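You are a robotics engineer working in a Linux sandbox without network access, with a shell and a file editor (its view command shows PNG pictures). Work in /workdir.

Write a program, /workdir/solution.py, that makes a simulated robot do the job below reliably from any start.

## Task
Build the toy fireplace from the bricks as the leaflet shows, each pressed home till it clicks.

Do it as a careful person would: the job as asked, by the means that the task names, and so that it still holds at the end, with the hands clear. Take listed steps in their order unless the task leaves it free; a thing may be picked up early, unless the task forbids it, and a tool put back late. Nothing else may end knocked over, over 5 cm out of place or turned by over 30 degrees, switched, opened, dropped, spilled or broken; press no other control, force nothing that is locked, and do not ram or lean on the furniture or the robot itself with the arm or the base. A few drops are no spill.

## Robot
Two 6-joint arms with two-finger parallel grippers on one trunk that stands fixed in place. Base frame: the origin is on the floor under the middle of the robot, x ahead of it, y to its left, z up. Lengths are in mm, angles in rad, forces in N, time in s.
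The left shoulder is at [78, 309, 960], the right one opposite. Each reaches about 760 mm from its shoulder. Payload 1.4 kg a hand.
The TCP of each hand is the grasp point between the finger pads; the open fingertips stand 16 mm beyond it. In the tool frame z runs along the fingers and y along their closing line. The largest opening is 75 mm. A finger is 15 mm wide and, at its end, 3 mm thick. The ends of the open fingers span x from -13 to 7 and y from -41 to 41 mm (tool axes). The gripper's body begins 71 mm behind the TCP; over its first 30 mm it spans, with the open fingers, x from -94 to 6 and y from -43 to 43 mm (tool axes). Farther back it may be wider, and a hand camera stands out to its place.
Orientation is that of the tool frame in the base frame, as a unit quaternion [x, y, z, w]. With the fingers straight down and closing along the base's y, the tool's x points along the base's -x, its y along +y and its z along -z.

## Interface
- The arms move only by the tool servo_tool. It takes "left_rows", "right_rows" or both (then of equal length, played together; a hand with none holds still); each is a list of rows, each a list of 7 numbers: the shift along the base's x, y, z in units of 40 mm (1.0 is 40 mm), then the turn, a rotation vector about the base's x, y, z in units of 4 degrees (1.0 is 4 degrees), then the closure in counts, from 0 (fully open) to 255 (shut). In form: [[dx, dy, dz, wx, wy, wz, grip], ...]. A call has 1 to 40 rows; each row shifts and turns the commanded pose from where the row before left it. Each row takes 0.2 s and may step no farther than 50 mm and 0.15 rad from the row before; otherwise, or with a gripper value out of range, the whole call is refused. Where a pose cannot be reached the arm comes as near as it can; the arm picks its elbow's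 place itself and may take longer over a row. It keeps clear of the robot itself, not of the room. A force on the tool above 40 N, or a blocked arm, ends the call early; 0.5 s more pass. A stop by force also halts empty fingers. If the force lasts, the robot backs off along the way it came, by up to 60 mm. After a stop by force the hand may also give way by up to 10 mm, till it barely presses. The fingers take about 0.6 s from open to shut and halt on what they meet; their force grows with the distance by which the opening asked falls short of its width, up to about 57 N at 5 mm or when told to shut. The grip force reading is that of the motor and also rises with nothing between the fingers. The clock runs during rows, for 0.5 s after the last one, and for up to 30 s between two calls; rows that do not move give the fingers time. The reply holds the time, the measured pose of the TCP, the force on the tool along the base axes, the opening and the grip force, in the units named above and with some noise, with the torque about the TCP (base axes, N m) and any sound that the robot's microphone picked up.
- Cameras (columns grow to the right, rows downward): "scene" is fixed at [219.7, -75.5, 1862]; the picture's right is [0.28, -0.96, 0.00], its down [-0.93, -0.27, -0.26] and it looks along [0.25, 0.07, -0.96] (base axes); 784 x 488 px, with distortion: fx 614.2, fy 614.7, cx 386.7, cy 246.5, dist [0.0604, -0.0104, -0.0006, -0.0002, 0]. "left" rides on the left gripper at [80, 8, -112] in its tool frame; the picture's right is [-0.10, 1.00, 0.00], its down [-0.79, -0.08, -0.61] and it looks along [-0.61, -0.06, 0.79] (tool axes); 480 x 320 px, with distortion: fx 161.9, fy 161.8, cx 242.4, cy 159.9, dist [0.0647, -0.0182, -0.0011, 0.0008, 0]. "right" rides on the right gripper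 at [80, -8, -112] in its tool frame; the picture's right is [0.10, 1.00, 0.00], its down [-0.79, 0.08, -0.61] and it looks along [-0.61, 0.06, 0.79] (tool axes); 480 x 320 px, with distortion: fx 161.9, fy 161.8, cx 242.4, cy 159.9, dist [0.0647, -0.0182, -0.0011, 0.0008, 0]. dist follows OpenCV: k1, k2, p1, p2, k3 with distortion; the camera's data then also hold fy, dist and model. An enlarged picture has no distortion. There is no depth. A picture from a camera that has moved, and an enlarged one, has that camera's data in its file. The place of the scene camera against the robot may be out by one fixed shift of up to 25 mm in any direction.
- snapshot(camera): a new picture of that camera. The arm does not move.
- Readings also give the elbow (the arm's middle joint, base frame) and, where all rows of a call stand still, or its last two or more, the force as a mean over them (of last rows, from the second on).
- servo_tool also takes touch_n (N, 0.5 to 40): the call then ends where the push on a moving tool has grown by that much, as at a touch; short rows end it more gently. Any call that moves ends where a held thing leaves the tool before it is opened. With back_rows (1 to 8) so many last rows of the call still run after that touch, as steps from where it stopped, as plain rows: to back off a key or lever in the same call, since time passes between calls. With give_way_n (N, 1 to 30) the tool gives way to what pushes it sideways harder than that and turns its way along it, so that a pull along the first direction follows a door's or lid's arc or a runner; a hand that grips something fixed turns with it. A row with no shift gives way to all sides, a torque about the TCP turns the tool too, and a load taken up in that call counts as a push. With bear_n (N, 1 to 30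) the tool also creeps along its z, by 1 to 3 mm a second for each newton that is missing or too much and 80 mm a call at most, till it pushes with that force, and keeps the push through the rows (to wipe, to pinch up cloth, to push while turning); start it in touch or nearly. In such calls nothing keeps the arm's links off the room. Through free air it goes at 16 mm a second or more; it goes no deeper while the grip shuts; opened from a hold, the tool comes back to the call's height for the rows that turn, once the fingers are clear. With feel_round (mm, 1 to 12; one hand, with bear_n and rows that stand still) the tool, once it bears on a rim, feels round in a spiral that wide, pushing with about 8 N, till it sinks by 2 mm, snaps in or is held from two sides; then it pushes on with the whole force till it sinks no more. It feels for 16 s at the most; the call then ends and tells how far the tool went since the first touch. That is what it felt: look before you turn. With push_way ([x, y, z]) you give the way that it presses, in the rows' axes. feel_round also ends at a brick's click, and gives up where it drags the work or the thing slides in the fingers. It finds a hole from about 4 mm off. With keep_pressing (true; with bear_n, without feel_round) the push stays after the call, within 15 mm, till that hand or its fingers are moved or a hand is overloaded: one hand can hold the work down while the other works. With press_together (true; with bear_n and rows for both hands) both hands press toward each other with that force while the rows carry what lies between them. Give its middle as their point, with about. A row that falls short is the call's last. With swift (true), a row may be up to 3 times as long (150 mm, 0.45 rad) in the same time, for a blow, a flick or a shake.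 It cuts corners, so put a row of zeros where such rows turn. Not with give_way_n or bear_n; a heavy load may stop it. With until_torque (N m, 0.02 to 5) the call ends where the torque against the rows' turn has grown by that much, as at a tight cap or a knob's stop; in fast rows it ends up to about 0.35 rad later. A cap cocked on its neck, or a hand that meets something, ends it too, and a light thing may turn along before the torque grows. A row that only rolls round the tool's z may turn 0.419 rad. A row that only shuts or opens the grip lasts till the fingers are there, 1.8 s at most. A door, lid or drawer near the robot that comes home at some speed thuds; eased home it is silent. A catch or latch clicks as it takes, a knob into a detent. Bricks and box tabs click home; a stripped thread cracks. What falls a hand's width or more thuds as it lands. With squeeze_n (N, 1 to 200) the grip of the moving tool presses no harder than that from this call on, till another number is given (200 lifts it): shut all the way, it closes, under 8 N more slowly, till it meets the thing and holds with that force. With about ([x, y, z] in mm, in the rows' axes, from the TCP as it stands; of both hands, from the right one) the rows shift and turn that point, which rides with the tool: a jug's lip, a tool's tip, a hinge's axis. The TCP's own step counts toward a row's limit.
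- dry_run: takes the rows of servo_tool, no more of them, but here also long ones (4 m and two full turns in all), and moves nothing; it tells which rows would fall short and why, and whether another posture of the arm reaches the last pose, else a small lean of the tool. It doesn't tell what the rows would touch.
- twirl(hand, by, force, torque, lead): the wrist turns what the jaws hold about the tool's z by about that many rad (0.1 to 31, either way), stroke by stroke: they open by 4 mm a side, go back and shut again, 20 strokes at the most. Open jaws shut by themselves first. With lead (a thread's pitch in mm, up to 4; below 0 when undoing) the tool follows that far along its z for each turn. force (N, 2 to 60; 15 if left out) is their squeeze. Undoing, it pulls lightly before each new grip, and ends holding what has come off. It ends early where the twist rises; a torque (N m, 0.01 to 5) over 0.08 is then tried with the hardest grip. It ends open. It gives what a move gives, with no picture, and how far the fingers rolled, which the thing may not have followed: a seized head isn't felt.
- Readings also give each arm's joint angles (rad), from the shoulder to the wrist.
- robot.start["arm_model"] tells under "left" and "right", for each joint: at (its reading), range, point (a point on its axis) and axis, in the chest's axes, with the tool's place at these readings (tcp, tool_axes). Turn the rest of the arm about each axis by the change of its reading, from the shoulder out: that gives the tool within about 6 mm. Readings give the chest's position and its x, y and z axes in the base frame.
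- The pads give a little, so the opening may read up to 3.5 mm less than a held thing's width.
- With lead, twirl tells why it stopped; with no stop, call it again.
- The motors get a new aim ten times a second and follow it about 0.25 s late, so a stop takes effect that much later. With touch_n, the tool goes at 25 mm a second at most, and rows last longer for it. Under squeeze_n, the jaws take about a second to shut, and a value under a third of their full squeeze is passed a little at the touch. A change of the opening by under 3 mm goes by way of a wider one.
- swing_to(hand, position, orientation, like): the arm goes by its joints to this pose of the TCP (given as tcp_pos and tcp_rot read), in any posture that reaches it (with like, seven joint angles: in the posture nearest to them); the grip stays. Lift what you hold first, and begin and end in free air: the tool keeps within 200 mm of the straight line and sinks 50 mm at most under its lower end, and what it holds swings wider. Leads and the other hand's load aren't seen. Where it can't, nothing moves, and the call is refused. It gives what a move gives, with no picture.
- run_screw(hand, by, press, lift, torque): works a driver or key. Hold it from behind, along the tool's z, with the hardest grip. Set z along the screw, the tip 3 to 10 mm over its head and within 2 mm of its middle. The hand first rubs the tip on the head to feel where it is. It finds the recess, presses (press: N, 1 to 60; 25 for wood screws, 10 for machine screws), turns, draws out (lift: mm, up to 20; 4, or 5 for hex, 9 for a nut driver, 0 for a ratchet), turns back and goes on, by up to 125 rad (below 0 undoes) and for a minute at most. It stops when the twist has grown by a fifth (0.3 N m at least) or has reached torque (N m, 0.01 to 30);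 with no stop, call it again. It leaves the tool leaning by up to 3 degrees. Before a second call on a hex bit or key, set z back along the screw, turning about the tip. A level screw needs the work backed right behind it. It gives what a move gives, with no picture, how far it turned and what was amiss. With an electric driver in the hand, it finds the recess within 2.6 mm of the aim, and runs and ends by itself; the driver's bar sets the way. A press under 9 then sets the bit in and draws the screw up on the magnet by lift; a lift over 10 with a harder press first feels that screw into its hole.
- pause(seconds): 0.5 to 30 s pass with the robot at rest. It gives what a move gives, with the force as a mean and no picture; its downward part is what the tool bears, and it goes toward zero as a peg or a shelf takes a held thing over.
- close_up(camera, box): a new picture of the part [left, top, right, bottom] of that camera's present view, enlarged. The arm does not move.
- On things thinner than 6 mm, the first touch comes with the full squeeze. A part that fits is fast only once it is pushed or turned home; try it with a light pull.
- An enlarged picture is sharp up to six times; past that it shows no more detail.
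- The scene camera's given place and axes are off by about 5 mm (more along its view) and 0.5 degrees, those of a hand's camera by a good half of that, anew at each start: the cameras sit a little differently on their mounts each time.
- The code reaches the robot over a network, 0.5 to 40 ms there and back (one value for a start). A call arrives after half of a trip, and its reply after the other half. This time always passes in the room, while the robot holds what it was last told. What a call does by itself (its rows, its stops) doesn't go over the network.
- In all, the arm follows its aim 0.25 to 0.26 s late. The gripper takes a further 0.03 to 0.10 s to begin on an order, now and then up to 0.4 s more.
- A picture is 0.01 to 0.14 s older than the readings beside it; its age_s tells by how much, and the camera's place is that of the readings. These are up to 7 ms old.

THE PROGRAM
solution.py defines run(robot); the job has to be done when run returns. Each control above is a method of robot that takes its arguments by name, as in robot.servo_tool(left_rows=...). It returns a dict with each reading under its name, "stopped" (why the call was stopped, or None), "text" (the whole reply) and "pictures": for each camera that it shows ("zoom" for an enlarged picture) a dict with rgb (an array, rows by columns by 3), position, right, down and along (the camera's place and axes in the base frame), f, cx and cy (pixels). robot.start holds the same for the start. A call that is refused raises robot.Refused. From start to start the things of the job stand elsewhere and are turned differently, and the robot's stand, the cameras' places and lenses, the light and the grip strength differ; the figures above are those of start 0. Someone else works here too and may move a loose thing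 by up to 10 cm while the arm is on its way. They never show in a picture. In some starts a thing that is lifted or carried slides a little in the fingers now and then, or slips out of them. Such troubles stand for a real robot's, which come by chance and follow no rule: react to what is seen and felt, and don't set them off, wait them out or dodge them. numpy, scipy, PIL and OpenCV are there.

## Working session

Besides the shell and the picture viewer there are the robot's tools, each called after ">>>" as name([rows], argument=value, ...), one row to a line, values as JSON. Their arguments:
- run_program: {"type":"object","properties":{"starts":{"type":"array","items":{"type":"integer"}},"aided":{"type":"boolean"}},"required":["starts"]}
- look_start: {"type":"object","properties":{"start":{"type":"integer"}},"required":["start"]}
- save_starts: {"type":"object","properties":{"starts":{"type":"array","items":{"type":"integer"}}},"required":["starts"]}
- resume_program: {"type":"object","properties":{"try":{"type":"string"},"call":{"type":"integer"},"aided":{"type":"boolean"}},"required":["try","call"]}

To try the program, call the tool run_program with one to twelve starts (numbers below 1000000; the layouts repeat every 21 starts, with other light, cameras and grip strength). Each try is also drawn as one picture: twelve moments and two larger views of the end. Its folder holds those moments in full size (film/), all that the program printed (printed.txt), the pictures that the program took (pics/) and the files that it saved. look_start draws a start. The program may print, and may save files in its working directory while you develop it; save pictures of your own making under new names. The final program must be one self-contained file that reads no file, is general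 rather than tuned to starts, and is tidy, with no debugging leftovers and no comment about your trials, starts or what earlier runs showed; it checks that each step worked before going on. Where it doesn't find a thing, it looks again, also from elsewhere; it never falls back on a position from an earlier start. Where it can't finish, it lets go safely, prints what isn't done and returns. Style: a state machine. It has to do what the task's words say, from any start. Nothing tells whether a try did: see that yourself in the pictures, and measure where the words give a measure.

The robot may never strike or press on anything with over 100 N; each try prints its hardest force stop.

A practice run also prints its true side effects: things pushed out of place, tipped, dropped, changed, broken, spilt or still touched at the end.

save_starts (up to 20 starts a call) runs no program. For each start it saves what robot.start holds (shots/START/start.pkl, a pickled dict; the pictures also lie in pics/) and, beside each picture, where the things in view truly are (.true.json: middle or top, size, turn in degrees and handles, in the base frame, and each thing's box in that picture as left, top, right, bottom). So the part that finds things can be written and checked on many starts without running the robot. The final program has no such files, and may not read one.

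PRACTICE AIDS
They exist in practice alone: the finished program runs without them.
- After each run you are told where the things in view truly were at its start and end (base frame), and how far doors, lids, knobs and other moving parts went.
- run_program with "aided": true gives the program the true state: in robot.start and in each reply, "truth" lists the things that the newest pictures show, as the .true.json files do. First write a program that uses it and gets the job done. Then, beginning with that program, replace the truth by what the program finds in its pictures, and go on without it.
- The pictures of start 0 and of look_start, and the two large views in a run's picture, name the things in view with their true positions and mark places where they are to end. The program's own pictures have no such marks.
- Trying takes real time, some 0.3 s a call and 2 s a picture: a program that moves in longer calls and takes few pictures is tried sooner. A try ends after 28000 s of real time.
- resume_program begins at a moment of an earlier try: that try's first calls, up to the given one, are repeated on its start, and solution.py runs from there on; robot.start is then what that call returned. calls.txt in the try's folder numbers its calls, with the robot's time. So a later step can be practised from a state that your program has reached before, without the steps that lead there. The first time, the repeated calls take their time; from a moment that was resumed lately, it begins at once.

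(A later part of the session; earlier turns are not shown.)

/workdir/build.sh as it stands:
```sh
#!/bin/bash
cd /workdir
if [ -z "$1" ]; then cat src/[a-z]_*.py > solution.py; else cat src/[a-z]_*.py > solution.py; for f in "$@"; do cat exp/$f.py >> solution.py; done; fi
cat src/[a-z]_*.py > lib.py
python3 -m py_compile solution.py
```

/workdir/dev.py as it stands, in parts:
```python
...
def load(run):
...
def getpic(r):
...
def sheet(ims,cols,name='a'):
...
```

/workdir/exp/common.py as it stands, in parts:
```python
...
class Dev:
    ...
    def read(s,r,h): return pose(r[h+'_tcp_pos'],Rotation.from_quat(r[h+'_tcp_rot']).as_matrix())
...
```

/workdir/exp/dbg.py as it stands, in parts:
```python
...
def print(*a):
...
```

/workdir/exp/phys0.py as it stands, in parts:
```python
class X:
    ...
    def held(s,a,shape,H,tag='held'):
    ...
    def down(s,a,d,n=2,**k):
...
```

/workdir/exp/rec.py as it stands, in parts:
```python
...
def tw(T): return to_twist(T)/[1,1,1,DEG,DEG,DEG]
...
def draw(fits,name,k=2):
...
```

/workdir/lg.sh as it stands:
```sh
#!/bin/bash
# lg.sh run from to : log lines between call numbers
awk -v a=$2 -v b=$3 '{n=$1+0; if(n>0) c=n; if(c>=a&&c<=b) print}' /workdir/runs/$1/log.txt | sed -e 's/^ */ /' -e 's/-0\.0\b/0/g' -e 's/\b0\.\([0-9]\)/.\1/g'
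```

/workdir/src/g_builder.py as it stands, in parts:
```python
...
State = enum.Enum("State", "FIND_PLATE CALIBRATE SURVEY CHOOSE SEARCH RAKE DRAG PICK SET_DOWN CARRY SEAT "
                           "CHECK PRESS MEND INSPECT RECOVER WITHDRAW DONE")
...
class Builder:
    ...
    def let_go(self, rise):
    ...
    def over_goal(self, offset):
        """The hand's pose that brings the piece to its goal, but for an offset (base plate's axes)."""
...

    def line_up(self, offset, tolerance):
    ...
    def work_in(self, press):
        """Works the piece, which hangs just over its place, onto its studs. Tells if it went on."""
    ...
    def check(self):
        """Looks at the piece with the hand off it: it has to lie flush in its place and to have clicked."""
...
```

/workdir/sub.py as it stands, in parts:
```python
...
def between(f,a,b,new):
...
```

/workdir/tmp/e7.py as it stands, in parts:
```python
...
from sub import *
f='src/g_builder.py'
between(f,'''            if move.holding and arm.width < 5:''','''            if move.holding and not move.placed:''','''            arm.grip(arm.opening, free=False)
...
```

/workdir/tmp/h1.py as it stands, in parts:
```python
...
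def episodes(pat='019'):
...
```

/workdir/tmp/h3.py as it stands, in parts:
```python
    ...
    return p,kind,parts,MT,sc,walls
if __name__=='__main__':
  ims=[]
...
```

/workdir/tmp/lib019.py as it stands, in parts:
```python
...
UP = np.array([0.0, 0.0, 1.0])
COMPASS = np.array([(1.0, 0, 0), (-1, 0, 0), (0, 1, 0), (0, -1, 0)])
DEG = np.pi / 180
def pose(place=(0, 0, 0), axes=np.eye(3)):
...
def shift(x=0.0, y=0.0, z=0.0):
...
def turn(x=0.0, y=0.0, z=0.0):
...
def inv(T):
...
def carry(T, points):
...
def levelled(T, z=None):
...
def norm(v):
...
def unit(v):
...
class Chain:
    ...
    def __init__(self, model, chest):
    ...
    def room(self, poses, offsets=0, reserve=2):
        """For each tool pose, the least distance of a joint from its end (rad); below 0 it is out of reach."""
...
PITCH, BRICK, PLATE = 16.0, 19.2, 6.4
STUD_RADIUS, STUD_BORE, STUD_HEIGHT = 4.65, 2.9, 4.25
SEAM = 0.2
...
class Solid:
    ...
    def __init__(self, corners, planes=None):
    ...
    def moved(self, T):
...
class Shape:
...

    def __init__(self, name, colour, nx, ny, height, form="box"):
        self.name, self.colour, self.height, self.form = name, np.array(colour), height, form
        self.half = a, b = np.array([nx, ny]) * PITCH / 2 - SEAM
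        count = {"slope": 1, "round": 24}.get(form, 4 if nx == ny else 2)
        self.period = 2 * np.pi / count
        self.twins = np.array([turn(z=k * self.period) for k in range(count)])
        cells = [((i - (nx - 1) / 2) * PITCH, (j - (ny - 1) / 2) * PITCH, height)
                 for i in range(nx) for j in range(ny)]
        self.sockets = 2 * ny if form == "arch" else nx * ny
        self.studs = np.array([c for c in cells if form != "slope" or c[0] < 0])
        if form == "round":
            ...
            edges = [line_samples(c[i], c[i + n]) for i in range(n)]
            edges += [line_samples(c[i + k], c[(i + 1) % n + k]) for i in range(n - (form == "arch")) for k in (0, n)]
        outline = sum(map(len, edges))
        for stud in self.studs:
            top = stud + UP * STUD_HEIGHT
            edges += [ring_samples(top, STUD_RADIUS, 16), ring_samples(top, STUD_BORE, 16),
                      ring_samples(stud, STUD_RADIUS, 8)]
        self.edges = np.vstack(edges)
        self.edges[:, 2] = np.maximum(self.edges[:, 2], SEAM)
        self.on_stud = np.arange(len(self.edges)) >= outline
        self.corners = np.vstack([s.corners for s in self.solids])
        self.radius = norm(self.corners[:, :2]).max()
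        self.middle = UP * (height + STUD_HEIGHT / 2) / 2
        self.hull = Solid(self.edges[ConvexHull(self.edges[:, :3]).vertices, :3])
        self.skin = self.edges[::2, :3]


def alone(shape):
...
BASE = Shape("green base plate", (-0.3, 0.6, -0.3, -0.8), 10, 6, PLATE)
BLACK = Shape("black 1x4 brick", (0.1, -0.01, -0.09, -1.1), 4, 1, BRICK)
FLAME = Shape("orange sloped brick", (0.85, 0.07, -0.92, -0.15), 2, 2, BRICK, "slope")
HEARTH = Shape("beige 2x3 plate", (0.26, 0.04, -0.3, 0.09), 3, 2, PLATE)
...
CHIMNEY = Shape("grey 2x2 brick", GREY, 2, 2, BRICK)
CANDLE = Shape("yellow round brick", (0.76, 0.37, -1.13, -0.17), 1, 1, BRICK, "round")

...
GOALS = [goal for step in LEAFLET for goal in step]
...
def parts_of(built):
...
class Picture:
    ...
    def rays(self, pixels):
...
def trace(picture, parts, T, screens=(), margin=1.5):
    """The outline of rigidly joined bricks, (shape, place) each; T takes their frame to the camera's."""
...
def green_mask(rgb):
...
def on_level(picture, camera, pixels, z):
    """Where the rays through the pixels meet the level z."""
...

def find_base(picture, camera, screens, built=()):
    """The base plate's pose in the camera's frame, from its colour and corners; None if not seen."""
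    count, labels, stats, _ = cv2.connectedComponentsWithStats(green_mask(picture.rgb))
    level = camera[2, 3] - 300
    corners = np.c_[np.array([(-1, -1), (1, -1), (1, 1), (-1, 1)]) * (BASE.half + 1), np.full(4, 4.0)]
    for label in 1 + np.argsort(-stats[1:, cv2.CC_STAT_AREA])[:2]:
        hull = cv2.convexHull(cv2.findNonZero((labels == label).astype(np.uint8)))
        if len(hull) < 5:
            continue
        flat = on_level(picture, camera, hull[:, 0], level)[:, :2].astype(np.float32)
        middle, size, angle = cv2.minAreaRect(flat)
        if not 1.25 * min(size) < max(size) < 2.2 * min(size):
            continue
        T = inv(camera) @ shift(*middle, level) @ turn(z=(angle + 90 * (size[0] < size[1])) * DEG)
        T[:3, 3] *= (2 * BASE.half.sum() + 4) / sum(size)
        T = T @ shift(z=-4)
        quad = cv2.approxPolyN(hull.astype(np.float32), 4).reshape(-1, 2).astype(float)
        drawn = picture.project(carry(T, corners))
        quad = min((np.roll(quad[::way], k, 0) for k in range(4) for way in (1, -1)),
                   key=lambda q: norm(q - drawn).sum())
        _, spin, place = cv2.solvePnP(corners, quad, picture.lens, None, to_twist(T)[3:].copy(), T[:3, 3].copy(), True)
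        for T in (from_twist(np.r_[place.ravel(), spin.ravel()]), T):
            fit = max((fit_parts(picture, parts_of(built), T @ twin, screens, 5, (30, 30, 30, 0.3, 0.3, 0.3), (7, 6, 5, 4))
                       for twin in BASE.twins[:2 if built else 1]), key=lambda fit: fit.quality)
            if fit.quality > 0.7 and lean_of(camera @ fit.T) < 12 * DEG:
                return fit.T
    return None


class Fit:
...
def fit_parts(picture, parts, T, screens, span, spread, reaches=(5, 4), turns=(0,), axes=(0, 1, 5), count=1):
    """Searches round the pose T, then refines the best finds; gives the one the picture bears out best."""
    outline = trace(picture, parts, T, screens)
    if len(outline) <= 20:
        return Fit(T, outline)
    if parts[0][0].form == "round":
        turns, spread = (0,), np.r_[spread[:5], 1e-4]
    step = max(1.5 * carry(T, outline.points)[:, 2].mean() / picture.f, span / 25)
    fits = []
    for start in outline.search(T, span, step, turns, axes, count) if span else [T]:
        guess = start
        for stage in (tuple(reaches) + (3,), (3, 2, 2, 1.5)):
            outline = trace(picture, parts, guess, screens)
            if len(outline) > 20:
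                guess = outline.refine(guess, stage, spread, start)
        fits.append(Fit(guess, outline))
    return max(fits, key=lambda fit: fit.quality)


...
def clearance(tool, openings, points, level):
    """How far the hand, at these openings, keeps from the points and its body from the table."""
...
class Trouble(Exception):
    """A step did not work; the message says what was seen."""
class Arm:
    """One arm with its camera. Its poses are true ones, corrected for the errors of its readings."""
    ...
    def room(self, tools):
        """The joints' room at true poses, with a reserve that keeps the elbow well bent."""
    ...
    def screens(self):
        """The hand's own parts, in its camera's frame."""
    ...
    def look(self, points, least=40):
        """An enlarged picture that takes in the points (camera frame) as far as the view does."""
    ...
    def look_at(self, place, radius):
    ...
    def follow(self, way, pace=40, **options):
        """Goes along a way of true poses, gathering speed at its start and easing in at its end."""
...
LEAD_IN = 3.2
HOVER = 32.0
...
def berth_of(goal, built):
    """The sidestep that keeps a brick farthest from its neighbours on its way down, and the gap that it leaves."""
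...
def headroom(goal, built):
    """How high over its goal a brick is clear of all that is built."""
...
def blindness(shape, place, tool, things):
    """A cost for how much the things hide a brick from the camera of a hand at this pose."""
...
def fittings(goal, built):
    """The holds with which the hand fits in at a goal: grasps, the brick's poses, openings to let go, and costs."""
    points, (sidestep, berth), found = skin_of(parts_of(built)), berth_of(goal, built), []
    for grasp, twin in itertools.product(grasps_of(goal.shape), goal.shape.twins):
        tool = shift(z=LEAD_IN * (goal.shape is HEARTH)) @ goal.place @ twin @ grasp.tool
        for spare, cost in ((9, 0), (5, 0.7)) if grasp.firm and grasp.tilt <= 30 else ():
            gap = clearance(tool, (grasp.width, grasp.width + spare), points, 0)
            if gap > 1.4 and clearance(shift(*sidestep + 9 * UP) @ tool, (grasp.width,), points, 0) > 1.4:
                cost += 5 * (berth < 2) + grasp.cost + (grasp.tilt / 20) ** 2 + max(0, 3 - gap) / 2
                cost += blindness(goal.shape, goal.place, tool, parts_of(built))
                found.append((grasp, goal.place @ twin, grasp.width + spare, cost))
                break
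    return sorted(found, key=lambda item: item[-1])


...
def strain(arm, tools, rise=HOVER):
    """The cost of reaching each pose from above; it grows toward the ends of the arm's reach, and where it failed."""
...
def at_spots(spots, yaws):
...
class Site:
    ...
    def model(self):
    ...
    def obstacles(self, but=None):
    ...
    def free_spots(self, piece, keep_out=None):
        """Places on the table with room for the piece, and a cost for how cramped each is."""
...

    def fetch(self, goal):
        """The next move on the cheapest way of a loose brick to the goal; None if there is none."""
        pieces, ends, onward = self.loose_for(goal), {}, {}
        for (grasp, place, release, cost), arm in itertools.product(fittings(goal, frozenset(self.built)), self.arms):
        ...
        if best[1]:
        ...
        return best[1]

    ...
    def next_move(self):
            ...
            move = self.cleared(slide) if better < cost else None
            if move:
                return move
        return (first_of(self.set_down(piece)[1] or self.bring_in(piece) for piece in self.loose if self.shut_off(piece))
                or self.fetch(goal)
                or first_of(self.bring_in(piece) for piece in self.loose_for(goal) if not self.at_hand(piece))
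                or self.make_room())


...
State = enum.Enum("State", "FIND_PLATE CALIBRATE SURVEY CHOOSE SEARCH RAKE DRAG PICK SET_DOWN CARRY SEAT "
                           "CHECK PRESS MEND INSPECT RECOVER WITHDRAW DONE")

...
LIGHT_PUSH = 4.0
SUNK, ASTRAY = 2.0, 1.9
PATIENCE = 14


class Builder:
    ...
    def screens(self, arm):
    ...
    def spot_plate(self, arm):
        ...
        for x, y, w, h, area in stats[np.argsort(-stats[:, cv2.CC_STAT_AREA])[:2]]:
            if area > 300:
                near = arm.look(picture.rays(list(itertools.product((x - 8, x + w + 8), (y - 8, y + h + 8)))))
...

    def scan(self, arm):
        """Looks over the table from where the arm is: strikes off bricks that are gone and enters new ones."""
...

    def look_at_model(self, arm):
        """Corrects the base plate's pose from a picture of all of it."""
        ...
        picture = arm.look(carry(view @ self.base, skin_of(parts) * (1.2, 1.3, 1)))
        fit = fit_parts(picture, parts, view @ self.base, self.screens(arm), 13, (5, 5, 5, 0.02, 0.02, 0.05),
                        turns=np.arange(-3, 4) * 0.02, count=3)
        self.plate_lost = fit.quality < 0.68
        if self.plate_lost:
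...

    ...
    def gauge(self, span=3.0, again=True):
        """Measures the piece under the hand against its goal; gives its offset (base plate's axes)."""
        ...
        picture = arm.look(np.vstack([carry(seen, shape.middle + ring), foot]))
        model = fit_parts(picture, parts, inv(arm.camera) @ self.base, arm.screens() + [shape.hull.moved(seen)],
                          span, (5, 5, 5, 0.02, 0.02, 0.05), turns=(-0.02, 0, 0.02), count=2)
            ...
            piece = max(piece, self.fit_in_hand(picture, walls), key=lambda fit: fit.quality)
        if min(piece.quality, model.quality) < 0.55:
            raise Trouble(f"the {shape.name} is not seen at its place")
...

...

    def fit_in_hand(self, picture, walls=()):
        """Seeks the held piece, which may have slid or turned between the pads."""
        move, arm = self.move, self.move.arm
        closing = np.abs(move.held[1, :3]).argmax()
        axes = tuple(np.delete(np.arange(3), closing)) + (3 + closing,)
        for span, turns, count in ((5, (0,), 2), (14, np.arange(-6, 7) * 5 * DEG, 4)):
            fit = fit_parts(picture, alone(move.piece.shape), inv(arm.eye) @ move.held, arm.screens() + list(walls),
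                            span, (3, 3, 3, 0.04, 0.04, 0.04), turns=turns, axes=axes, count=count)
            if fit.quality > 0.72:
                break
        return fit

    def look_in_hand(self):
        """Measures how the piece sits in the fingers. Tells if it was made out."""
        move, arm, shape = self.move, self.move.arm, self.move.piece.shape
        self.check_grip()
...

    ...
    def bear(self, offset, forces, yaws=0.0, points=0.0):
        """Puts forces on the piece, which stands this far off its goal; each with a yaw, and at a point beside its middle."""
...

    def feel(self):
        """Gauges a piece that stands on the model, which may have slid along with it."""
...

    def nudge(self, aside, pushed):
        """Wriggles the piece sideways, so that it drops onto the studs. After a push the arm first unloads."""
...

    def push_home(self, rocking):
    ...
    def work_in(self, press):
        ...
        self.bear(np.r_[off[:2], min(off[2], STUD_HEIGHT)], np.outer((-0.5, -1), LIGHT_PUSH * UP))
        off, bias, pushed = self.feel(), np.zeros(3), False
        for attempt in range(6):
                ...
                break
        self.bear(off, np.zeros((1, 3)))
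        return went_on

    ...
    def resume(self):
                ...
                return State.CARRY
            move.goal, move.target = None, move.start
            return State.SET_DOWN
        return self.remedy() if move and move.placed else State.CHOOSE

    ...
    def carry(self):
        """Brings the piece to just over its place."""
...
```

View /workdir/tmp/a.png

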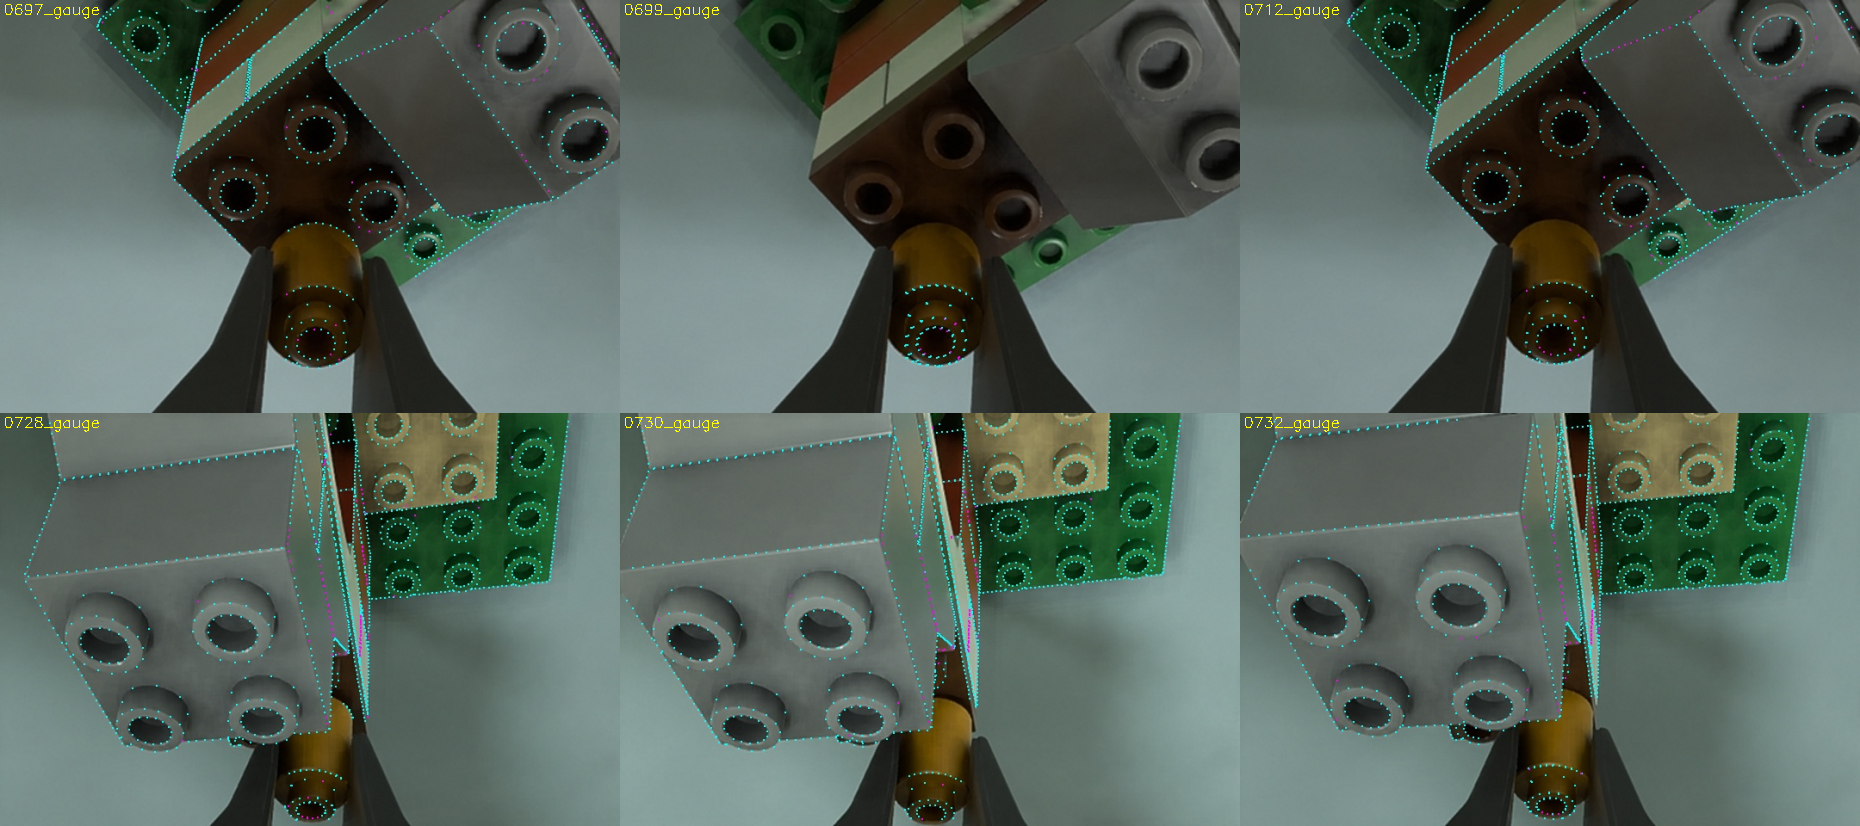

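```bash
cd /workdir; cat > tmp/t1.py <<'EOF'
from dev import *
st,L=load('019_start14')
for n in (152,158,162,164,172,176,178,180,182,184,186,191,197):
    r=L[n-1][2]; print(n,[(t['centre'],t['yaw'],t['tilt']) for t in r['truth'] if 'base' in t['name'] or 'black' in t['name'] and t['centre'][0]<590])
EOF
./py tmp/t1.py; ./lg.sh 019_start14 176 186 | cut -c1-150
cat > tmp/h6.py <<'EOF'
from dev import *
sys.path.insert(0,'/workdir/tmp')
from h1 import episodes
def bell(x,s): return np.exp(-.5*(x/s)**2)
def plumb(contacts,distance,P):
    tries=distance+np.linspace(-6,6,121)
    odds=-P['pw']*np.log1p(((tries-distance)/P['ps'])**2)
    for age,(eye,ray,refused) in enumerate(contacts[::-1]):
        spots=eye+tries[:,None]*ray; r,z=norm(spots[:,:2]),spots[:,2]
        top=bell(z-4.25,np.where(z>4.25,P['up'],.25))*(1-P['ex']*bell(r,.3))
        inn=bell(r,.25)*bell(z-np.clip(z,0,3.2),.3)
        odds+=P['f']**age*np.log(top+inn*(not refused)+P['fl'])
    return tries[odds.argmax()]
def ev(P,show=False):
    R={}
    for run,ep in episodes():
        kind=GOALS[ep[0]['goal']].shape; C=[]; est=[]; final=None
        for i,e in enumerate(ep):
            if e['t']=='gauge' and e['caller']=='line_up': C=[]
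            if e['t']=='gauge' and e['caller']=='feel' and e['holding']:
                eye=e['cam'][:3,3]-carry(e['target'],kind.middle); D=norm(e['off']-eye); ray=unit(e['off']-eye)
                D-={BLACK:.8,CANDLE:.4}.get(kind,0); off=eye+D*ray
                C.append([eye,ray,False])
                if ep[i-1]['t']=='push' and off[2]>prev[2]-1 and off[2]>1.5: C[-1][2]=C[-2][2]=True
                prev=off
                old=D-np.clip(off[2]-np.clip(off[2],3.2,4.25),-.8,.8)*(off[2]>2)/ray[2]
                new=plumb(C,D,P)
                nxt=ep[i+1] if i+1<len(ep) else {}
                ok=nxt.get('t')=='push' and (nxt['clicked'] or ep[i+2]['off'][2]<1) or (run=='019_start14' and e['n']==124) or (run=='019_start5' and e['n']==732) or (kind is HEARTH and nxt.get('caller')=='check')
                if show and (run=='019_start14' and e['n']<130 or kind is CANDLE and len(ep)>14 and e['n']<735): print(run,e['n'],off,eye+new*ray)
                if ok and final is None: final=-eye[:2]@ray[:2]/(ray[:2]@ray[:2]); R.setdefault('in',[]).append((0,norm((eye+new*ray)[:2]),(eye+new*ray)[2]>3.6))
                elif final is None: est.append((D,old,new))
        if final and est: R.setdefault(kind.name,[]).extend(np.array(est)-final)
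    al=np.vstack([v for k,v in R.items() if k!='in'])
    if show:
        for k,v in R.items(): print(k,len(v),np.sqrt(np.mean(np.square(v),0)),np.abs(v).max(0))
    print(P,np.sqrt(np.mean(al**2,0)),(np.abs(al)>.8).mean(0),np.sum(R['in'],0)[2])
P=dict(pw=2,ps=.8,up=.6,f=.7,fl=.03,ex=.8); ev(P,True)
for k,vs in dict(pw=(1,3),ps=(.5,1.2),up=(.3,1),f=(.5,1),fl=(.003,.1),ex=(0,)).items():
    for v in vs: ev(dict(P,**{k:v}))
EOF
./py tmp/h6.py
```

```text
152 [([464.0, -60.0, 745.0], -72.0, 0), ([502.0, -51.0, 763.0], 107.0, 1)]
158 [([464.0, -59.0, 745.0], -72.0, 0), ([502.0, -49.0, 763.0], 108.0, 1)]
162 [([468.0, -57.0, 745.0], -72.0, 0), ([505.0, -49.0, 763.0], 107.0, 1)]
164 [([457.0, -63.0, 745.0], -73.0, 0), ([507.0, -49.0, 761.0], 107.0, 1)]
172 [([456.0, -63.0, 745.0], -73.0, 0), ([511.0, -48.0, 771.0], 107.0, 1)]
176 [([456.0, -63.0, 745.0], -73.0, 0), ([510.0, -48.0, 764.0], 107.0, 1)]
178 [([456.0, -63.0, 745.0], -73.0, 0), ([511.0, -50.0, 762.0], 107.0, 1)]
180 [([455.0, -64.0, 745.0], -73.0, 0), ([509.0, -52.0, 757.0], 107.0, 1)]
182 [([455.0, -64.0, 745.0], -73.0, 0), ([508.0, -51.0, 759.0], 107.0, 1)]
184 [([455.0, -64.0, 745.0], -73.0, 0), ([507.0, -52.0, 758.0], 107.0, 1)]
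186 [([455.0, -64.0, 745.0], -73.0, 0), ([507.0, -52.0, 758.0], 107.0, 1)]
191 [([448.0, -67.0, 745.0], -74.0, 0), ([495.0, -57.0, 765.0], 106.0, 1)]
197 [([448.0, -67.0, 745.0], -74.0, 0), ([487.0, -56.0, 763.0], 106.0, 1)]
 176 gauge [.76 .80] [.29 -.66 5.27] [-.1 .0 0] F -1 [475.1 -66.5 741.1] -73.9 H [-1.0 .5 -.1 .7 -1.2 .1]
 178 gauge [.75 .81] [1.84 -.37 3.06] [-.2 -.1 -.1] F 1 [474.5 -66.8 740.6] -73.8 H [-1.0 .5 -.1 .6 -1.2 .1]
 179 nudge [-.32 .06 .00] .3
 180 gauge [.74 .81] [2.16 -.83 -1.51] [-.3 -.3 .3] F -1 [472.6 -66.9 741.1] -74.2 H [-.9 .5 -.1 .7 -1.2 .1]
 181 nudge [-.39 .18 .00] .4
 182 gauge [.75 .81] [1.58 -1.75 .53] [-.2 -.1 .1] F -0 [472.6 -67.5 740.7] -74.2 H [-.9 .4 -.1 .6 -1.2 .0]
 183 nudge [-.39 .39 .00] .6
 185 model [.86] [457.4 -72.0 740.8] -74.3
 186 gauge [.83 .79] [1.77 13.78 -.56] [-.2 -.1 .1] F 0 [457.6 -72.1 741.0] -74.3 H [-1.0 .4 -.1 .6 -1.2 .0]
 186 gauge  [1.77 13.78 -.56] [-.2 -.1 .1] F 0 [457.6 -72.1 741.0] -74.3 H [-1.0 .4 -.1 .6 -1.2 .0]
019_start14 112 [ 1.93 -0.91  3.75] [ 2.24 -0.88  3.99]
019_start14 114 [1.12 0.71 3.48] [1.84 0.76 4.02]
019_start14 116 [1.21 0.47 3.51] [2.01 0.52 4.11]
019_start14 118 [ 0.75 -0.01  3.55] [1.54 0.05 4.15]
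019_start14 120 [ 0.88 -0.03  3.41] [1.67 0.03 4.01]
019_start14 122 [-0.56 -1.95  3.94] [ 0.23 -1.89  4.54]
019_start14 124 [-1.3  -0.56  2.46] [-0.28 -0.49  3.26]
019_start14 126 [-1.45 -0.55  2.31] [-0.28 -0.47  3.24]
019_start14 128 [-1.55 -0.53  2.2 ] [ 0.79 -0.37  4.07]
019_start17 697 [ 0.76 -2.49  2.43] [ 0.76 -2.49  2.43]
019_start17 699 [-2.02 -2.79 -1.34] [-2.02 -2.79 -1.34]
019_start17 701 [-4.   -4.31 -0.55] [-4.   -4.31 -0.55]
019_start17 706 [-1.57 -1.84  2.66] [-1.57 -1.84  2.66]
019_start17 708 [-1.62 -2.35 -0.77] [-1.62 -2.35 -0.77]
019_start17 710 [-2.61 -1.95  0.58] [-1.02  0.15  4.47]
019_start17 712 [-2.23 -3.17  0.91] [-2.23 -3.17  0.91]
019_start17 714 [-2.14 -3.07 -1.85] [-2.14 -3.07 -1.85]
019_start17 716 [-1.07 -2.97 -0.56] [-1.07 -2.97 -0.56]
019_start17 718 [-1.53 -3.48 -0.17] [ 0.32 -0.96  4.71]
019_start17 725 [ 1.08 -1.74  3.25] [ 1.41 -1.31  4.09]
019_start17 727 [-1.83 -2.46 -1.5 ] [-1.83 -2.46 -1.5 ]
019_start17 729 [-1.56 -2.97  0.13] [-1.56 -2.97  0.13]
019_start17 731 [-1.95 -3.06 -1.41] [-1.95 -3.06 -1.41]
019_start17 733 [-1.3  -3.1   1.26] [-1.3  -3.1   1.26]
019_start5 728 [2.68 2.02 2.86] [2.68 2.02 2.86]
019_start5 730 [-1.73  0.16  1.32] [-0.09 -0.18  2.58]
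019_start5 732 [-3.74  0.5  -2.22] [-0.13 -0.13  0.72]
019_start5 734 [-3.72  0.49 -2.19] [-0.11 -0.12  0.76]
in 151 [0.   0.2  0.16] [0.  0.8 1. ]
orange sloped brick 23 [0.61 0.61 0.49] [0.88 1.05 0.91]
beige 2x3 plate 18 [0.72 0.72 0.68] [1.3 1.3 1.4]
red 2x2 brick 43 [0.37 0.51 0.53] [0.71 1.68 3.14]
white 1x2 brick 21 [0.34 0.34 0.23] [0.9  0.9  0.45]
white arch 11 [0.27 0.21 0.2 ] [0.36 0.4  0.31]
brown 2x4 plate 12 [0.28 0.29 0.2 ] [0.58 0.58 0.32]
grey sloped brick 18 [0.55 0.77 0.56] [0.76 1.01 0.86]
yellow round brick 12 [1.25 1.16 0.7 ] [2.45 2.45 2.33]
grey 2x2 brick 9 [0.28 0.29 0.2 ] [0.41 0.41 0.38]
black 1x4 brick 38 [0.91 0.97 0.68] [1.73 1.73 1.29]
{'pw': 2, 'ps': 0.8, 'up': 0.6, 'f': 0.7, 'fl': 0.03, 'ex': 0.8} [0.64 0.68 0.53] [0.17 0.22 0.11] 4.0
{'pw': 1, 'ps': 0.8, 'up': 0.6, 'f': 0.7, 'fl': 0.03, 'ex': 0.8} [0.64 0.68 0.56] [0.17 0.22 0.1 ] 5.0
{'pw': 3, 'ps': 0.8, 'up': 0.6, 'f': 0.7, 'fl': 0.03, 'ex': 0.8} [0.64 0.68 0.52] [0.17 0.22 0.11] 4.0
{'pw': 2, 'ps': 0.5, 'up': 0.6, 'f': 0.7, 'fl': 0.03, 'ex': 0.8} [0.64 0.68 0.53] [0.17 0.22 0.11] 4.0
{'pw': 2, 'ps': 1.2, 'up': 0.6, 'f': 0.7, 'fl': 0.03, 'ex': 0.8} [0.64 0.68 0.5 ] [0.17 0.22 0.1 ] 5.0
{'pw': 2, 'ps': 0.8, 'up': 0.3, 'f': 0.7, 'fl': 0.03, 'ex': 0.8} [0.64 0.68 0.5 ] [0.17 0.22 0.12] 4.0
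{'pw': 2, 'ps': 0.8, 'up': 1, 'f': 0.7, 'fl': 0.03, 'ex': 0.8} [0.64 0.68 0.48] [0.17 0.22 0.1 ] 4.0
{'pw': 2, 'ps': 0.8, 'up': 0.6, 'f': 0.5, 'fl': 0.03, 'ex': 0.8} [0.64 0.68 0.48] [0.17 0.22 0.1 ] 4.0
{'pw': 2, 'ps': 0.8, 'up': 0.6, 'f': 1, 'fl': 0.03, 'ex': 0.8} [0.64 0.68 0.53] [0.17 0.22 0.11] 4.0
{'pw': 2, 'ps': 0.8, 'up': 0.6, 'f': 0.7, 'fl': 0.003, 'ex': 0.8} [0.64 0.68 0.51] [0.17 0.22 0.11] 4.0
{'pw': 2, 'ps': 0.8, 'up': 0.6, 'f': 0.7, 'fl': 0.1, 'ex': 0.8} [0.64 0.68 0.51] [0.17 0.22 0.11] 3.0
{'pw': 2, 'ps': 0.8, 'up': 0.6, 'f': 0.7, 'fl': 0.03, 'ex': 0} [0.64 0.68 0.53] [0.17 0.22 0.11] 5.0
```

```bash
cd /workdir && cat sub.py && cp -r src src019 && cat > tmp/e1.py <<'EOF'
import sys; sys.path.insert(0,'/workdir')
from sub import *
B,C,F,G=['src/'+n+'.py' for n in('b_shapes','c_vision','f_plan','g_builder')]
def rep(f,a,b):
    s=open(f).read(); assert s.count(a)==1,(f,a,s.count(a)); open(f,'w').write(s.replace(a,b))
def span(f,a,b,new):
    s=open(f).read(); i=s.index(a); j=s.index(b,i); open(f,'w').write(s[:i]+new+s[j:])
if __name__=='__main__':
    rep(B,'def __init__(self, name, colour, nx, ny, height, form="box"):','def __init__(self, name, colour, nx, ny, height, form="box", seam=SEAM):')
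    rep(B,'* PITCH / 2 - SEAM','* PITCH / 2 - seam')
    rep(B,'np.maximum(self.edges[:, 2], SEAM)','np.maximum(self.edges[:, 2], seam)')
    rep(B,'-1.1), 4, 1, BRICK)','-1.1), 4, 1, BRICK, seam=0.35)')
    rep(B,'1, 1, BRICK, "round")','1, 1, BRICK, "round", seam=0.3)')
    rep(G,'"CHECK PRESS MEND','"CHECK PRESS RETAKE MEND')
    rep(G,'SUNK, ASTRAY = 2.0, 1.9','SUNK, ASTRAY = 2.0, 2.5')
    # ---- vision
    rep(C,'def find_base(picture, camera, screens, built=()):\n    """The base plate\'s pose','def find_base(picture, camera, screens):\n    """The bare base plate\'s pose')
    span(C,'            fit = max((fit_parts(picture, parts_of(built)','            if fit.quality > 0.7 and lean_of','            fit = fit_parts(picture, alone(BASE), T, screens, 5, (30, 30, 30, 0.3, 0.3, 0.3), (7, 6, 5, 4))\n')
    rep(C,'''    return max(fits, key=lambda fit: fit.quality)
''','''    return best_of(fits)


def best_of(fits):
    return max(fits, key=lambda fit: fit.quality)


def fit_model(picture, parts, T, screens, span, turns, count):
    """Fits the base plate with what is built on it. Its studs look alike, so the next rows are tried as well."""
    spread = (5, 5, 5, 0.02, 0.02, 0.05)
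    fit = fit_parts(picture, parts, T, screens, span, spread, turns=np.arange(-turns, turns + 1) * 0.02, count=count)
    for _ in range(6):
        rival = best_of(Fit(T, trace(picture, parts, T, screens)) for T in [fit.T @ pose(v) for v in COMPASS * PITCH])
        if rival.quality < fit.quality + 0.02:
            break
        fit = fit_parts(picture, parts, rival.T, screens, 0, spread)
    return fit


def find_model(picture, camera, screens, parts, place):
    """The pose of the base plate near a place on the table, though the model hides some of it; None if not seen."""
    pixels = np.argwhere(cv2.morphologyEx(green_mask(picture.rgb), cv2.MORPH_OPEN, np.ones((5, 5))))[:, ::-1]
    green = on_level(picture, camera, pixels, place[2] + PLATE)[:, :2]
    green, fits = green[norm(green - place[:2]) < 1.8 * BASE.radius].astype(np.float32), []
    if len(green) < 200:
        return None
    corners = cv2.approxPolyDP(cv2.convexHull(green), 2.5, True)[:, 0]
    for side in sorted(corners - np.roll(corners, 1, 0), key=norm)[:-4:-1]:
        for yaw in np.arctan2(side[1], side[0]) + np.arange(4) * np.pi / 2:
            own = corners @ turn(z=yaw)[:2, :2]
            low, high = own.max(0) - BASE.half, own.min(0) + BASE.half
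            middles = [(a, b) if b > a + 8 else ((a + b) / 2,) * int(b > a - 15) for a, b in zip(low, high)]
            fits += [fit_model(picture, parts, inv(camera) @ turn(z=yaw) @ shift(x, y, place[2]), screens, 9, 3, 1)
                     for x, y in itertools.product(*middles)]
        if fits and best_of(fits).quality > 0.68:
            return camera @ best_of(fits).T
    return None
''')
    span(G,'            if area > 300:','    def scan(','''            if area > 100 and self.site:
                place = on_level(picture, arm.camera, (x + w / 2, y + h / 2), self.site.table.level)
                near = arm.look_at(place, 1.7 * BASE.radius)
                base = find_model(near, arm.camera, self.screens(arm), parts_of(self.site.built), place)
                if base is not None:
                    return levelled(base)
            elif area > 300:
                near = arm.look(picture.rays(list(itertools.product((x - 8, x + w + 8), (y - 8, y + h + 8)))))
                seen = find_base(near, arm.camera, arm.screens())
                if seen is not None:
                    return levelled(arm.camera @ seen)
        return None

''')
    span(G,'        fit = fit_parts(picture, parts, view @ self.base, self.screens(arm), 13','        self.plate_lost = fit','        fit = fit_model(picture, parts, view @ self.base, self.screens(arm), 13, turns=3, count=3)\n')
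    span(G,'        model = fit_parts(picture, parts, inv(arm.camera) @ self.base','        if min(piece.quality, model.quality)','''        model = fit_model(picture, parts, inv(arm.camera) @ self.base, arm.screens() + [shape.hull.moved(seen)],
                          span, turns=1, count=2)
        if model.quality < 0.7 and again:
            self.look_at_model(arm)
            return self.gauge(again=False)
        walls = [solid.moved(model.T @ place) for kind, place in parts for solid in kind.solids
                 if place[2, 3] + kind.height > move.target[2, 3] + 1]
        if move.holding:
            piece = self.fit_in_hand(picture, walls)
        else:
            piece = best_of(fit_parts(picture, alone(shape), seen, arm.screens() + walls, reach, spread, count=2)
                            for reach, spread in ((0, STEADY), (5, 4 * STEADY)))
        if len(piece.outline) < 40:
            piece.T, piece.quality = seen, 1
''')
    span(G,'    def fit_in_hand(','    def look_in_hand(','''    def fit_in_hand(self, picture, walls=()):
        """Fits the held piece. If it is not plainly where it was, it has slid or turned between the pads."""
        move, arm = self.move, self.move.arm
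        closing = np.abs(move.held[1, :3]).argmax()
        axes = tuple(np.delete(np.arange(3), closing)) + (3 + closing,)
        seek = functools.partial(fit_parts, picture, alone(move.piece.shape), inv(arm.eye) @ move.held,
                                 arm.screens() + list(walls))
        fit = seek(0, STEADY)
        for enough, span, turns, count in ((0.8, 5, (0,), 2), (0.7, 14, np.arange(-6, 7) * 5 * DEG, 4)):
            if fit.quality < enough:
                slid = seek(span, 4 * STEADY, turns=turns, axes=axes, count=count)
                fit = slid if slid.quality > fit.quality + 0.08 else fit
        return fit

''')
    rep(G,'PATIENCE = 14\n','''STEADY = np.array([0.7, 0.7, 0.7, 0.01, 0.01, 0.01])
PATIENCE = 14


def bell(x, width):
    return np.exp(-0.5 * (x / width) ** 2)


def plumb(touches):
    """Corrects the last gauged offset along the line of sight, where the camera judges worst.

    At each touch (the camera's place, the offset, the load), the piece stood either on top of the studs or,
    lined up with them, lower down.
    """
    eye, off, _ = touches[-1]
    distances = norm(off - eye) + np.linspace(-4, 4, 81)
    odds = -2 * np.log1p((distances - norm(off - eye)) ** 2)
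    for age, (place, seen, pushed) in enumerate(touches[::-1]):
        spots = place + distances[:, None] * unit(seen - place)
        aside, height = norm(spots[:, :2]), spots[:, 2]
        on_top = bell(height - STUD_HEIGHT, np.where(height > STUD_HEIGHT, 0.8, 0.25)) * (1 - 0.8 * bell(aside, 0.3))
        lined_up = bell(aside, 0.25) * bell(height - np.clip(height, 0, SUNK if pushed else LEAD_IN), 0.3)
        odds += 0.6 ** age * np.log(on_top + lined_up + 0.04)
    return eye + distances[odds.argmax()] * unit(off - eye)
''')
    span(G,'    def feel(self):','    def nudge(','''    def feel(self, touches, pushed=False):
        """Gauges a piece that stands on the model, which may have slid along with it."""
        move, arm = self.move, self.move.arm
        adrift = (arm.tool @ move.held - self.base @ move.target)[:2, 3]
        self.base = shift(*adrift / 2) @ self.base
        seen = self.gauge(min(8, 3 + norm(adrift) / 2))
        if not move.holding:
            return seen
        touches.append(((inv(self.base) @ arm.camera)[:3, 3] - carry(move.target, move.piece.shape.middle), seen, pushed))
        off = plumb(touches)
        move.held = pose((inv(arm.tool) @ self.base)[:3, :3] @ (off - seen)) @ move.held
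        return off

''')
    span(G,'        off, bias, pushed = self.feel(), np.zeros(3), False','        self.bear(off, np.zeros((1, 3)))','''        touches, bias, pushed = [], np.zeros(3), False
        off = self.feel(touches)
        for leeway in (0.55, 0.55, 0.55, 1.2, 1.2, ASTRAY):
            if off[2] > SUNK and (pushed or off[2] > LEAD_IN + 0.4 or norm(off[:2]) > 0.5):
                self.nudge(bias - 0.32 * unit(off * (1, 1, 0)), pushed)
                bias -= 0.09 * np.clip(off * (2, 2, 0), -1, 1)
                off = self.feel(touches)
            pushed = norm(off[:2]) < max(leeway, 1.2 * (off[2] < LEAD_IN + 0.4), ASTRAY * (off[2] < SUNK))
            for rocking in (False, True) if pushed and press else ():
                if not self.clicked and (off[2] < SUNK or not rocking):
                    self.push_home(rocking)
                    off = 0 * UP if self.clicked else self.feel(touches, pushed)
            went_on = self.clicked or (pushed and norm(off[:2]) < 1.5 and off[2] < (SUNK if press else STUD_HEIGHT + 0.5))
            if went_on or norm(off[:2]) > 6 or not SUNK < off[2] < STUD_HEIGHT + 1.5:
                break
''')
    rep(G,'''            move.goal, move.target = None, move.start
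''','''            move.goal, move.target = None, self.site.resting_place(move)
''')
    rep(G,'''        if move:
            move.target = move.start
            steps[:0] = [self.set_down] * (move.holding and not move.placed) + [functools.partial(self.let_go, HOVER)]
''','''        if move:
            steps.insert(0, functools.partial(self.let_go, HOVER))
        if move and move.holding and not move.placed:
            move.target = self.site.resting_place(move)
            steps.insert(0, self.set_down)
''')
    rep(F,'''    def fetch(self, goal):''','''    def resting_place(self, move):
        """Where the hand can easily put the piece down, the way it now holds it."""
        (spots, cramped), points = self.free_spots(move.piece), self.obstacles(move.piece)
        places = at_spots(spots, np.arange(12) * 30 * DEG)
        tools = places @ inv(move.held)
        costs = strain(move.arm, tools) - move.arm.room(tools) + (cramped + norm(spots - self.plate.middle) / 500)[:, None]
        for index in zip(*np.unravel_index(np.argsort(costs, axis=None)[:300], costs.shape)):
            if clearance(tools[index], (move.grasp.width, move.release), points, self.table.level) > 5:
                return places[index]
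        return move.start

    def fetch(self, goal):''')
    rep(F,'''                cost += blindness(goal.shape, goal.place, tool, parts_of(built))
''','''                for drop in (0, BRICK) if goal.shape is CANDLE else (0,):
                    cost += blindness(goal.shape, shift(z=-drop) @ goal.place, tool, parts_of(built))
''')
EOF
./py tmp/e1.py && ./build.sh rec dbg cfg && ./lg.sh 019_start5 745 800 | cut -c1-140 | head -30
```

```text
def sub(f,a,b,n=1):
    f='/workdir/'+f; s=open(f).read(); assert s.count(a)>=1,(f,a); assert n==0 or s.count(a)==n,(f,a,s.count(a)); open(f,'w').write(s.replace(a,b))
def between(f,a,b,new):
    f='/workdir/'+f; s=open(f).read(); i=s.index(a); j=s.index(b,i+1) if b else len(s); open(f,'w').write(s[:i]+new+s[j:])
 745 gauge [.83 1.00] [-3.88 .59 -1.43] [.3 -2.5 .5] F -3 [440.0 -141.7 747.3] 171.2 H [3.7 .5 -1.9 .5 .8 .1]
 745 gauge  [-3.88 .59 -1.43] [.3 -2.5 .5] F -3 [440.0 -141.7 747.3] 171.2 H [3.7 .5 -1.9 .5 .8 .1]
 748 model [.61] [440.0 -141.7 747.3] 171.2
 748 gauge  False [-.1 -.5 -.1] F -3 [440.0 -141.7 747.3] 171.2 H [3.7 .5 -1.9 .5 .8 .1]
 748 SEAT -> None
 !! SEAT: the base plate is not where it was
 750 RECOVER -> FIND_PLATE
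 play 751 right ['heard: pop, pop, thud, thud']
 773 FIND_PLATE -> None
 !! FIND_PLATE: the base plate is nowhere to be seen
 775 RECOVER -> FIND_PLATE
 798 FIND_PLATE -> None
 !! FIND_PLATE: the base plate is nowhere to be seen
 800 RECOVER -> FIND_PLATE
```

```bash
cd /workdir && cat > tmp/e2.py <<'EOF'
import sys; sys.path.insert(0,'/workdir')
from sub import *
G='src/g_builder.py'
between(G,'    def line_up(self','    def bear(','''    def line_up(self, offset, tolerance):
        move, level = self.move, self.base[2, 3]
        for attempt in range(3):
            move.arm.follow([self.over_goal(offset)], pace=6)
            miss = self.gauge() - offset
            move.placed &= miss[2] + offset[2] < STUD_HEIGHT
            if move.placed and self.base[2, 3] > level + 1.5:
                raise Trouble(f"the {move.piece.shape.name} clings to the studs")
            if miss[2] > (3.5 if attempt else 6):
                raise Trouble(f"something is under the {move.piece.shape.name}")
            if norm(miss[:2]) < tolerance and miss[2] < 3.5:
                break

''')
between(G,'        for _ in range(3):\n            self.line_up(berth_of','    def check(','''        for attempt in range(4):
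            self.line_up(berth_of(move.goal, built)[0] / 4 + UP * (STUD_HEIGHT + 2.5), 1.4)
            if attempt == 3:
                raise Trouble(f"the {move.piece.shape.name} does not go onto its studs")
            move.placed = True
            if self.work_in(press=move.piece.shape is not HEARTH):
                self.let_go(headroom(move.goal, built) + 10)
                return State.CHECK

''')
EOF
./py tmp/e2.py && ./build.sh rec dbg cfg && cat > tmp/t2.py <<'EOF'
from dev import *
run='019_start5'
st,L=load(run); S,I=pickle.load(open(f'runs/{run}/snap.pkl','rb')); s=S[-1][1]
A={h:Arm(types.SimpleNamespace(start=st),h,[]) for h in ('left','right')}
for h,a in A.items(): a.errors,a.eye,_,a.width=s['arms'][h]
ims=[]
for n in range(751,774):
    name,k,r=L[n-1]
    if name=='close_up' and k['box'][2]-k['box'][0]<470:
        a=A[k['camera']]; p=getpic(r); a.read=p.read@inv(a.mount); a.width=r.get(a.side+'_width',a.width)
        place=on_level(p,a.camera,p.size/2,s['level']); t=time.time(); parts=parts_of([GOALS[k] for k in s['built']])
        T=find_model(p,a.camera,a.screens(),parts,place)
        print(n,place,T is not None and tw(T),'%.1fs'%(time.time()-t),[(t['centre'],t['yaw'],t['tilt']) for t in r['truth'] if 'base' in t['name']])
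        ims.append(p.rgb[:,:,::-1] if T is None else draw([Fit(inv(a.camera)@T,trace(p,parts,inv(a.camera)@T,a.screens()))],None,1))
sheet(ims,3)
EOF
./py tmp/t2.py
```

```text
753 [ 526.57 -105.29  742.14] False 24.0s [([474.0, -132.0, 745.0], -171.0, 0)]
758 [ 428.06 -148.5   742.14] [ 480.61 -142.95  735.65   -2.54    0.17 -171.84] 2.8s [([474.0, -132.0, 745.0], -171.0, 0)]
761 [ 440.22 -149.39  742.14] False 12.4s [([474.0, -132.0, 745.0], -171.0, 0)]
765 [ 514.56 -109.5   742.14] [ 474.05 -138.62  736.75   -0.05    0.58 -172.57] 15.1s [([474.0, -132.0, 745.0], -171.0, 0)]
770 [ 455.14 -127.48  742.14] False 3.2s [([474.0, -132.0, 745.0], -171.0, 0)]
773 [ 456.49 -140.55  742.14] False 3.6s [([474.0, -132.0, 745.0], -171.0, 0)]
```

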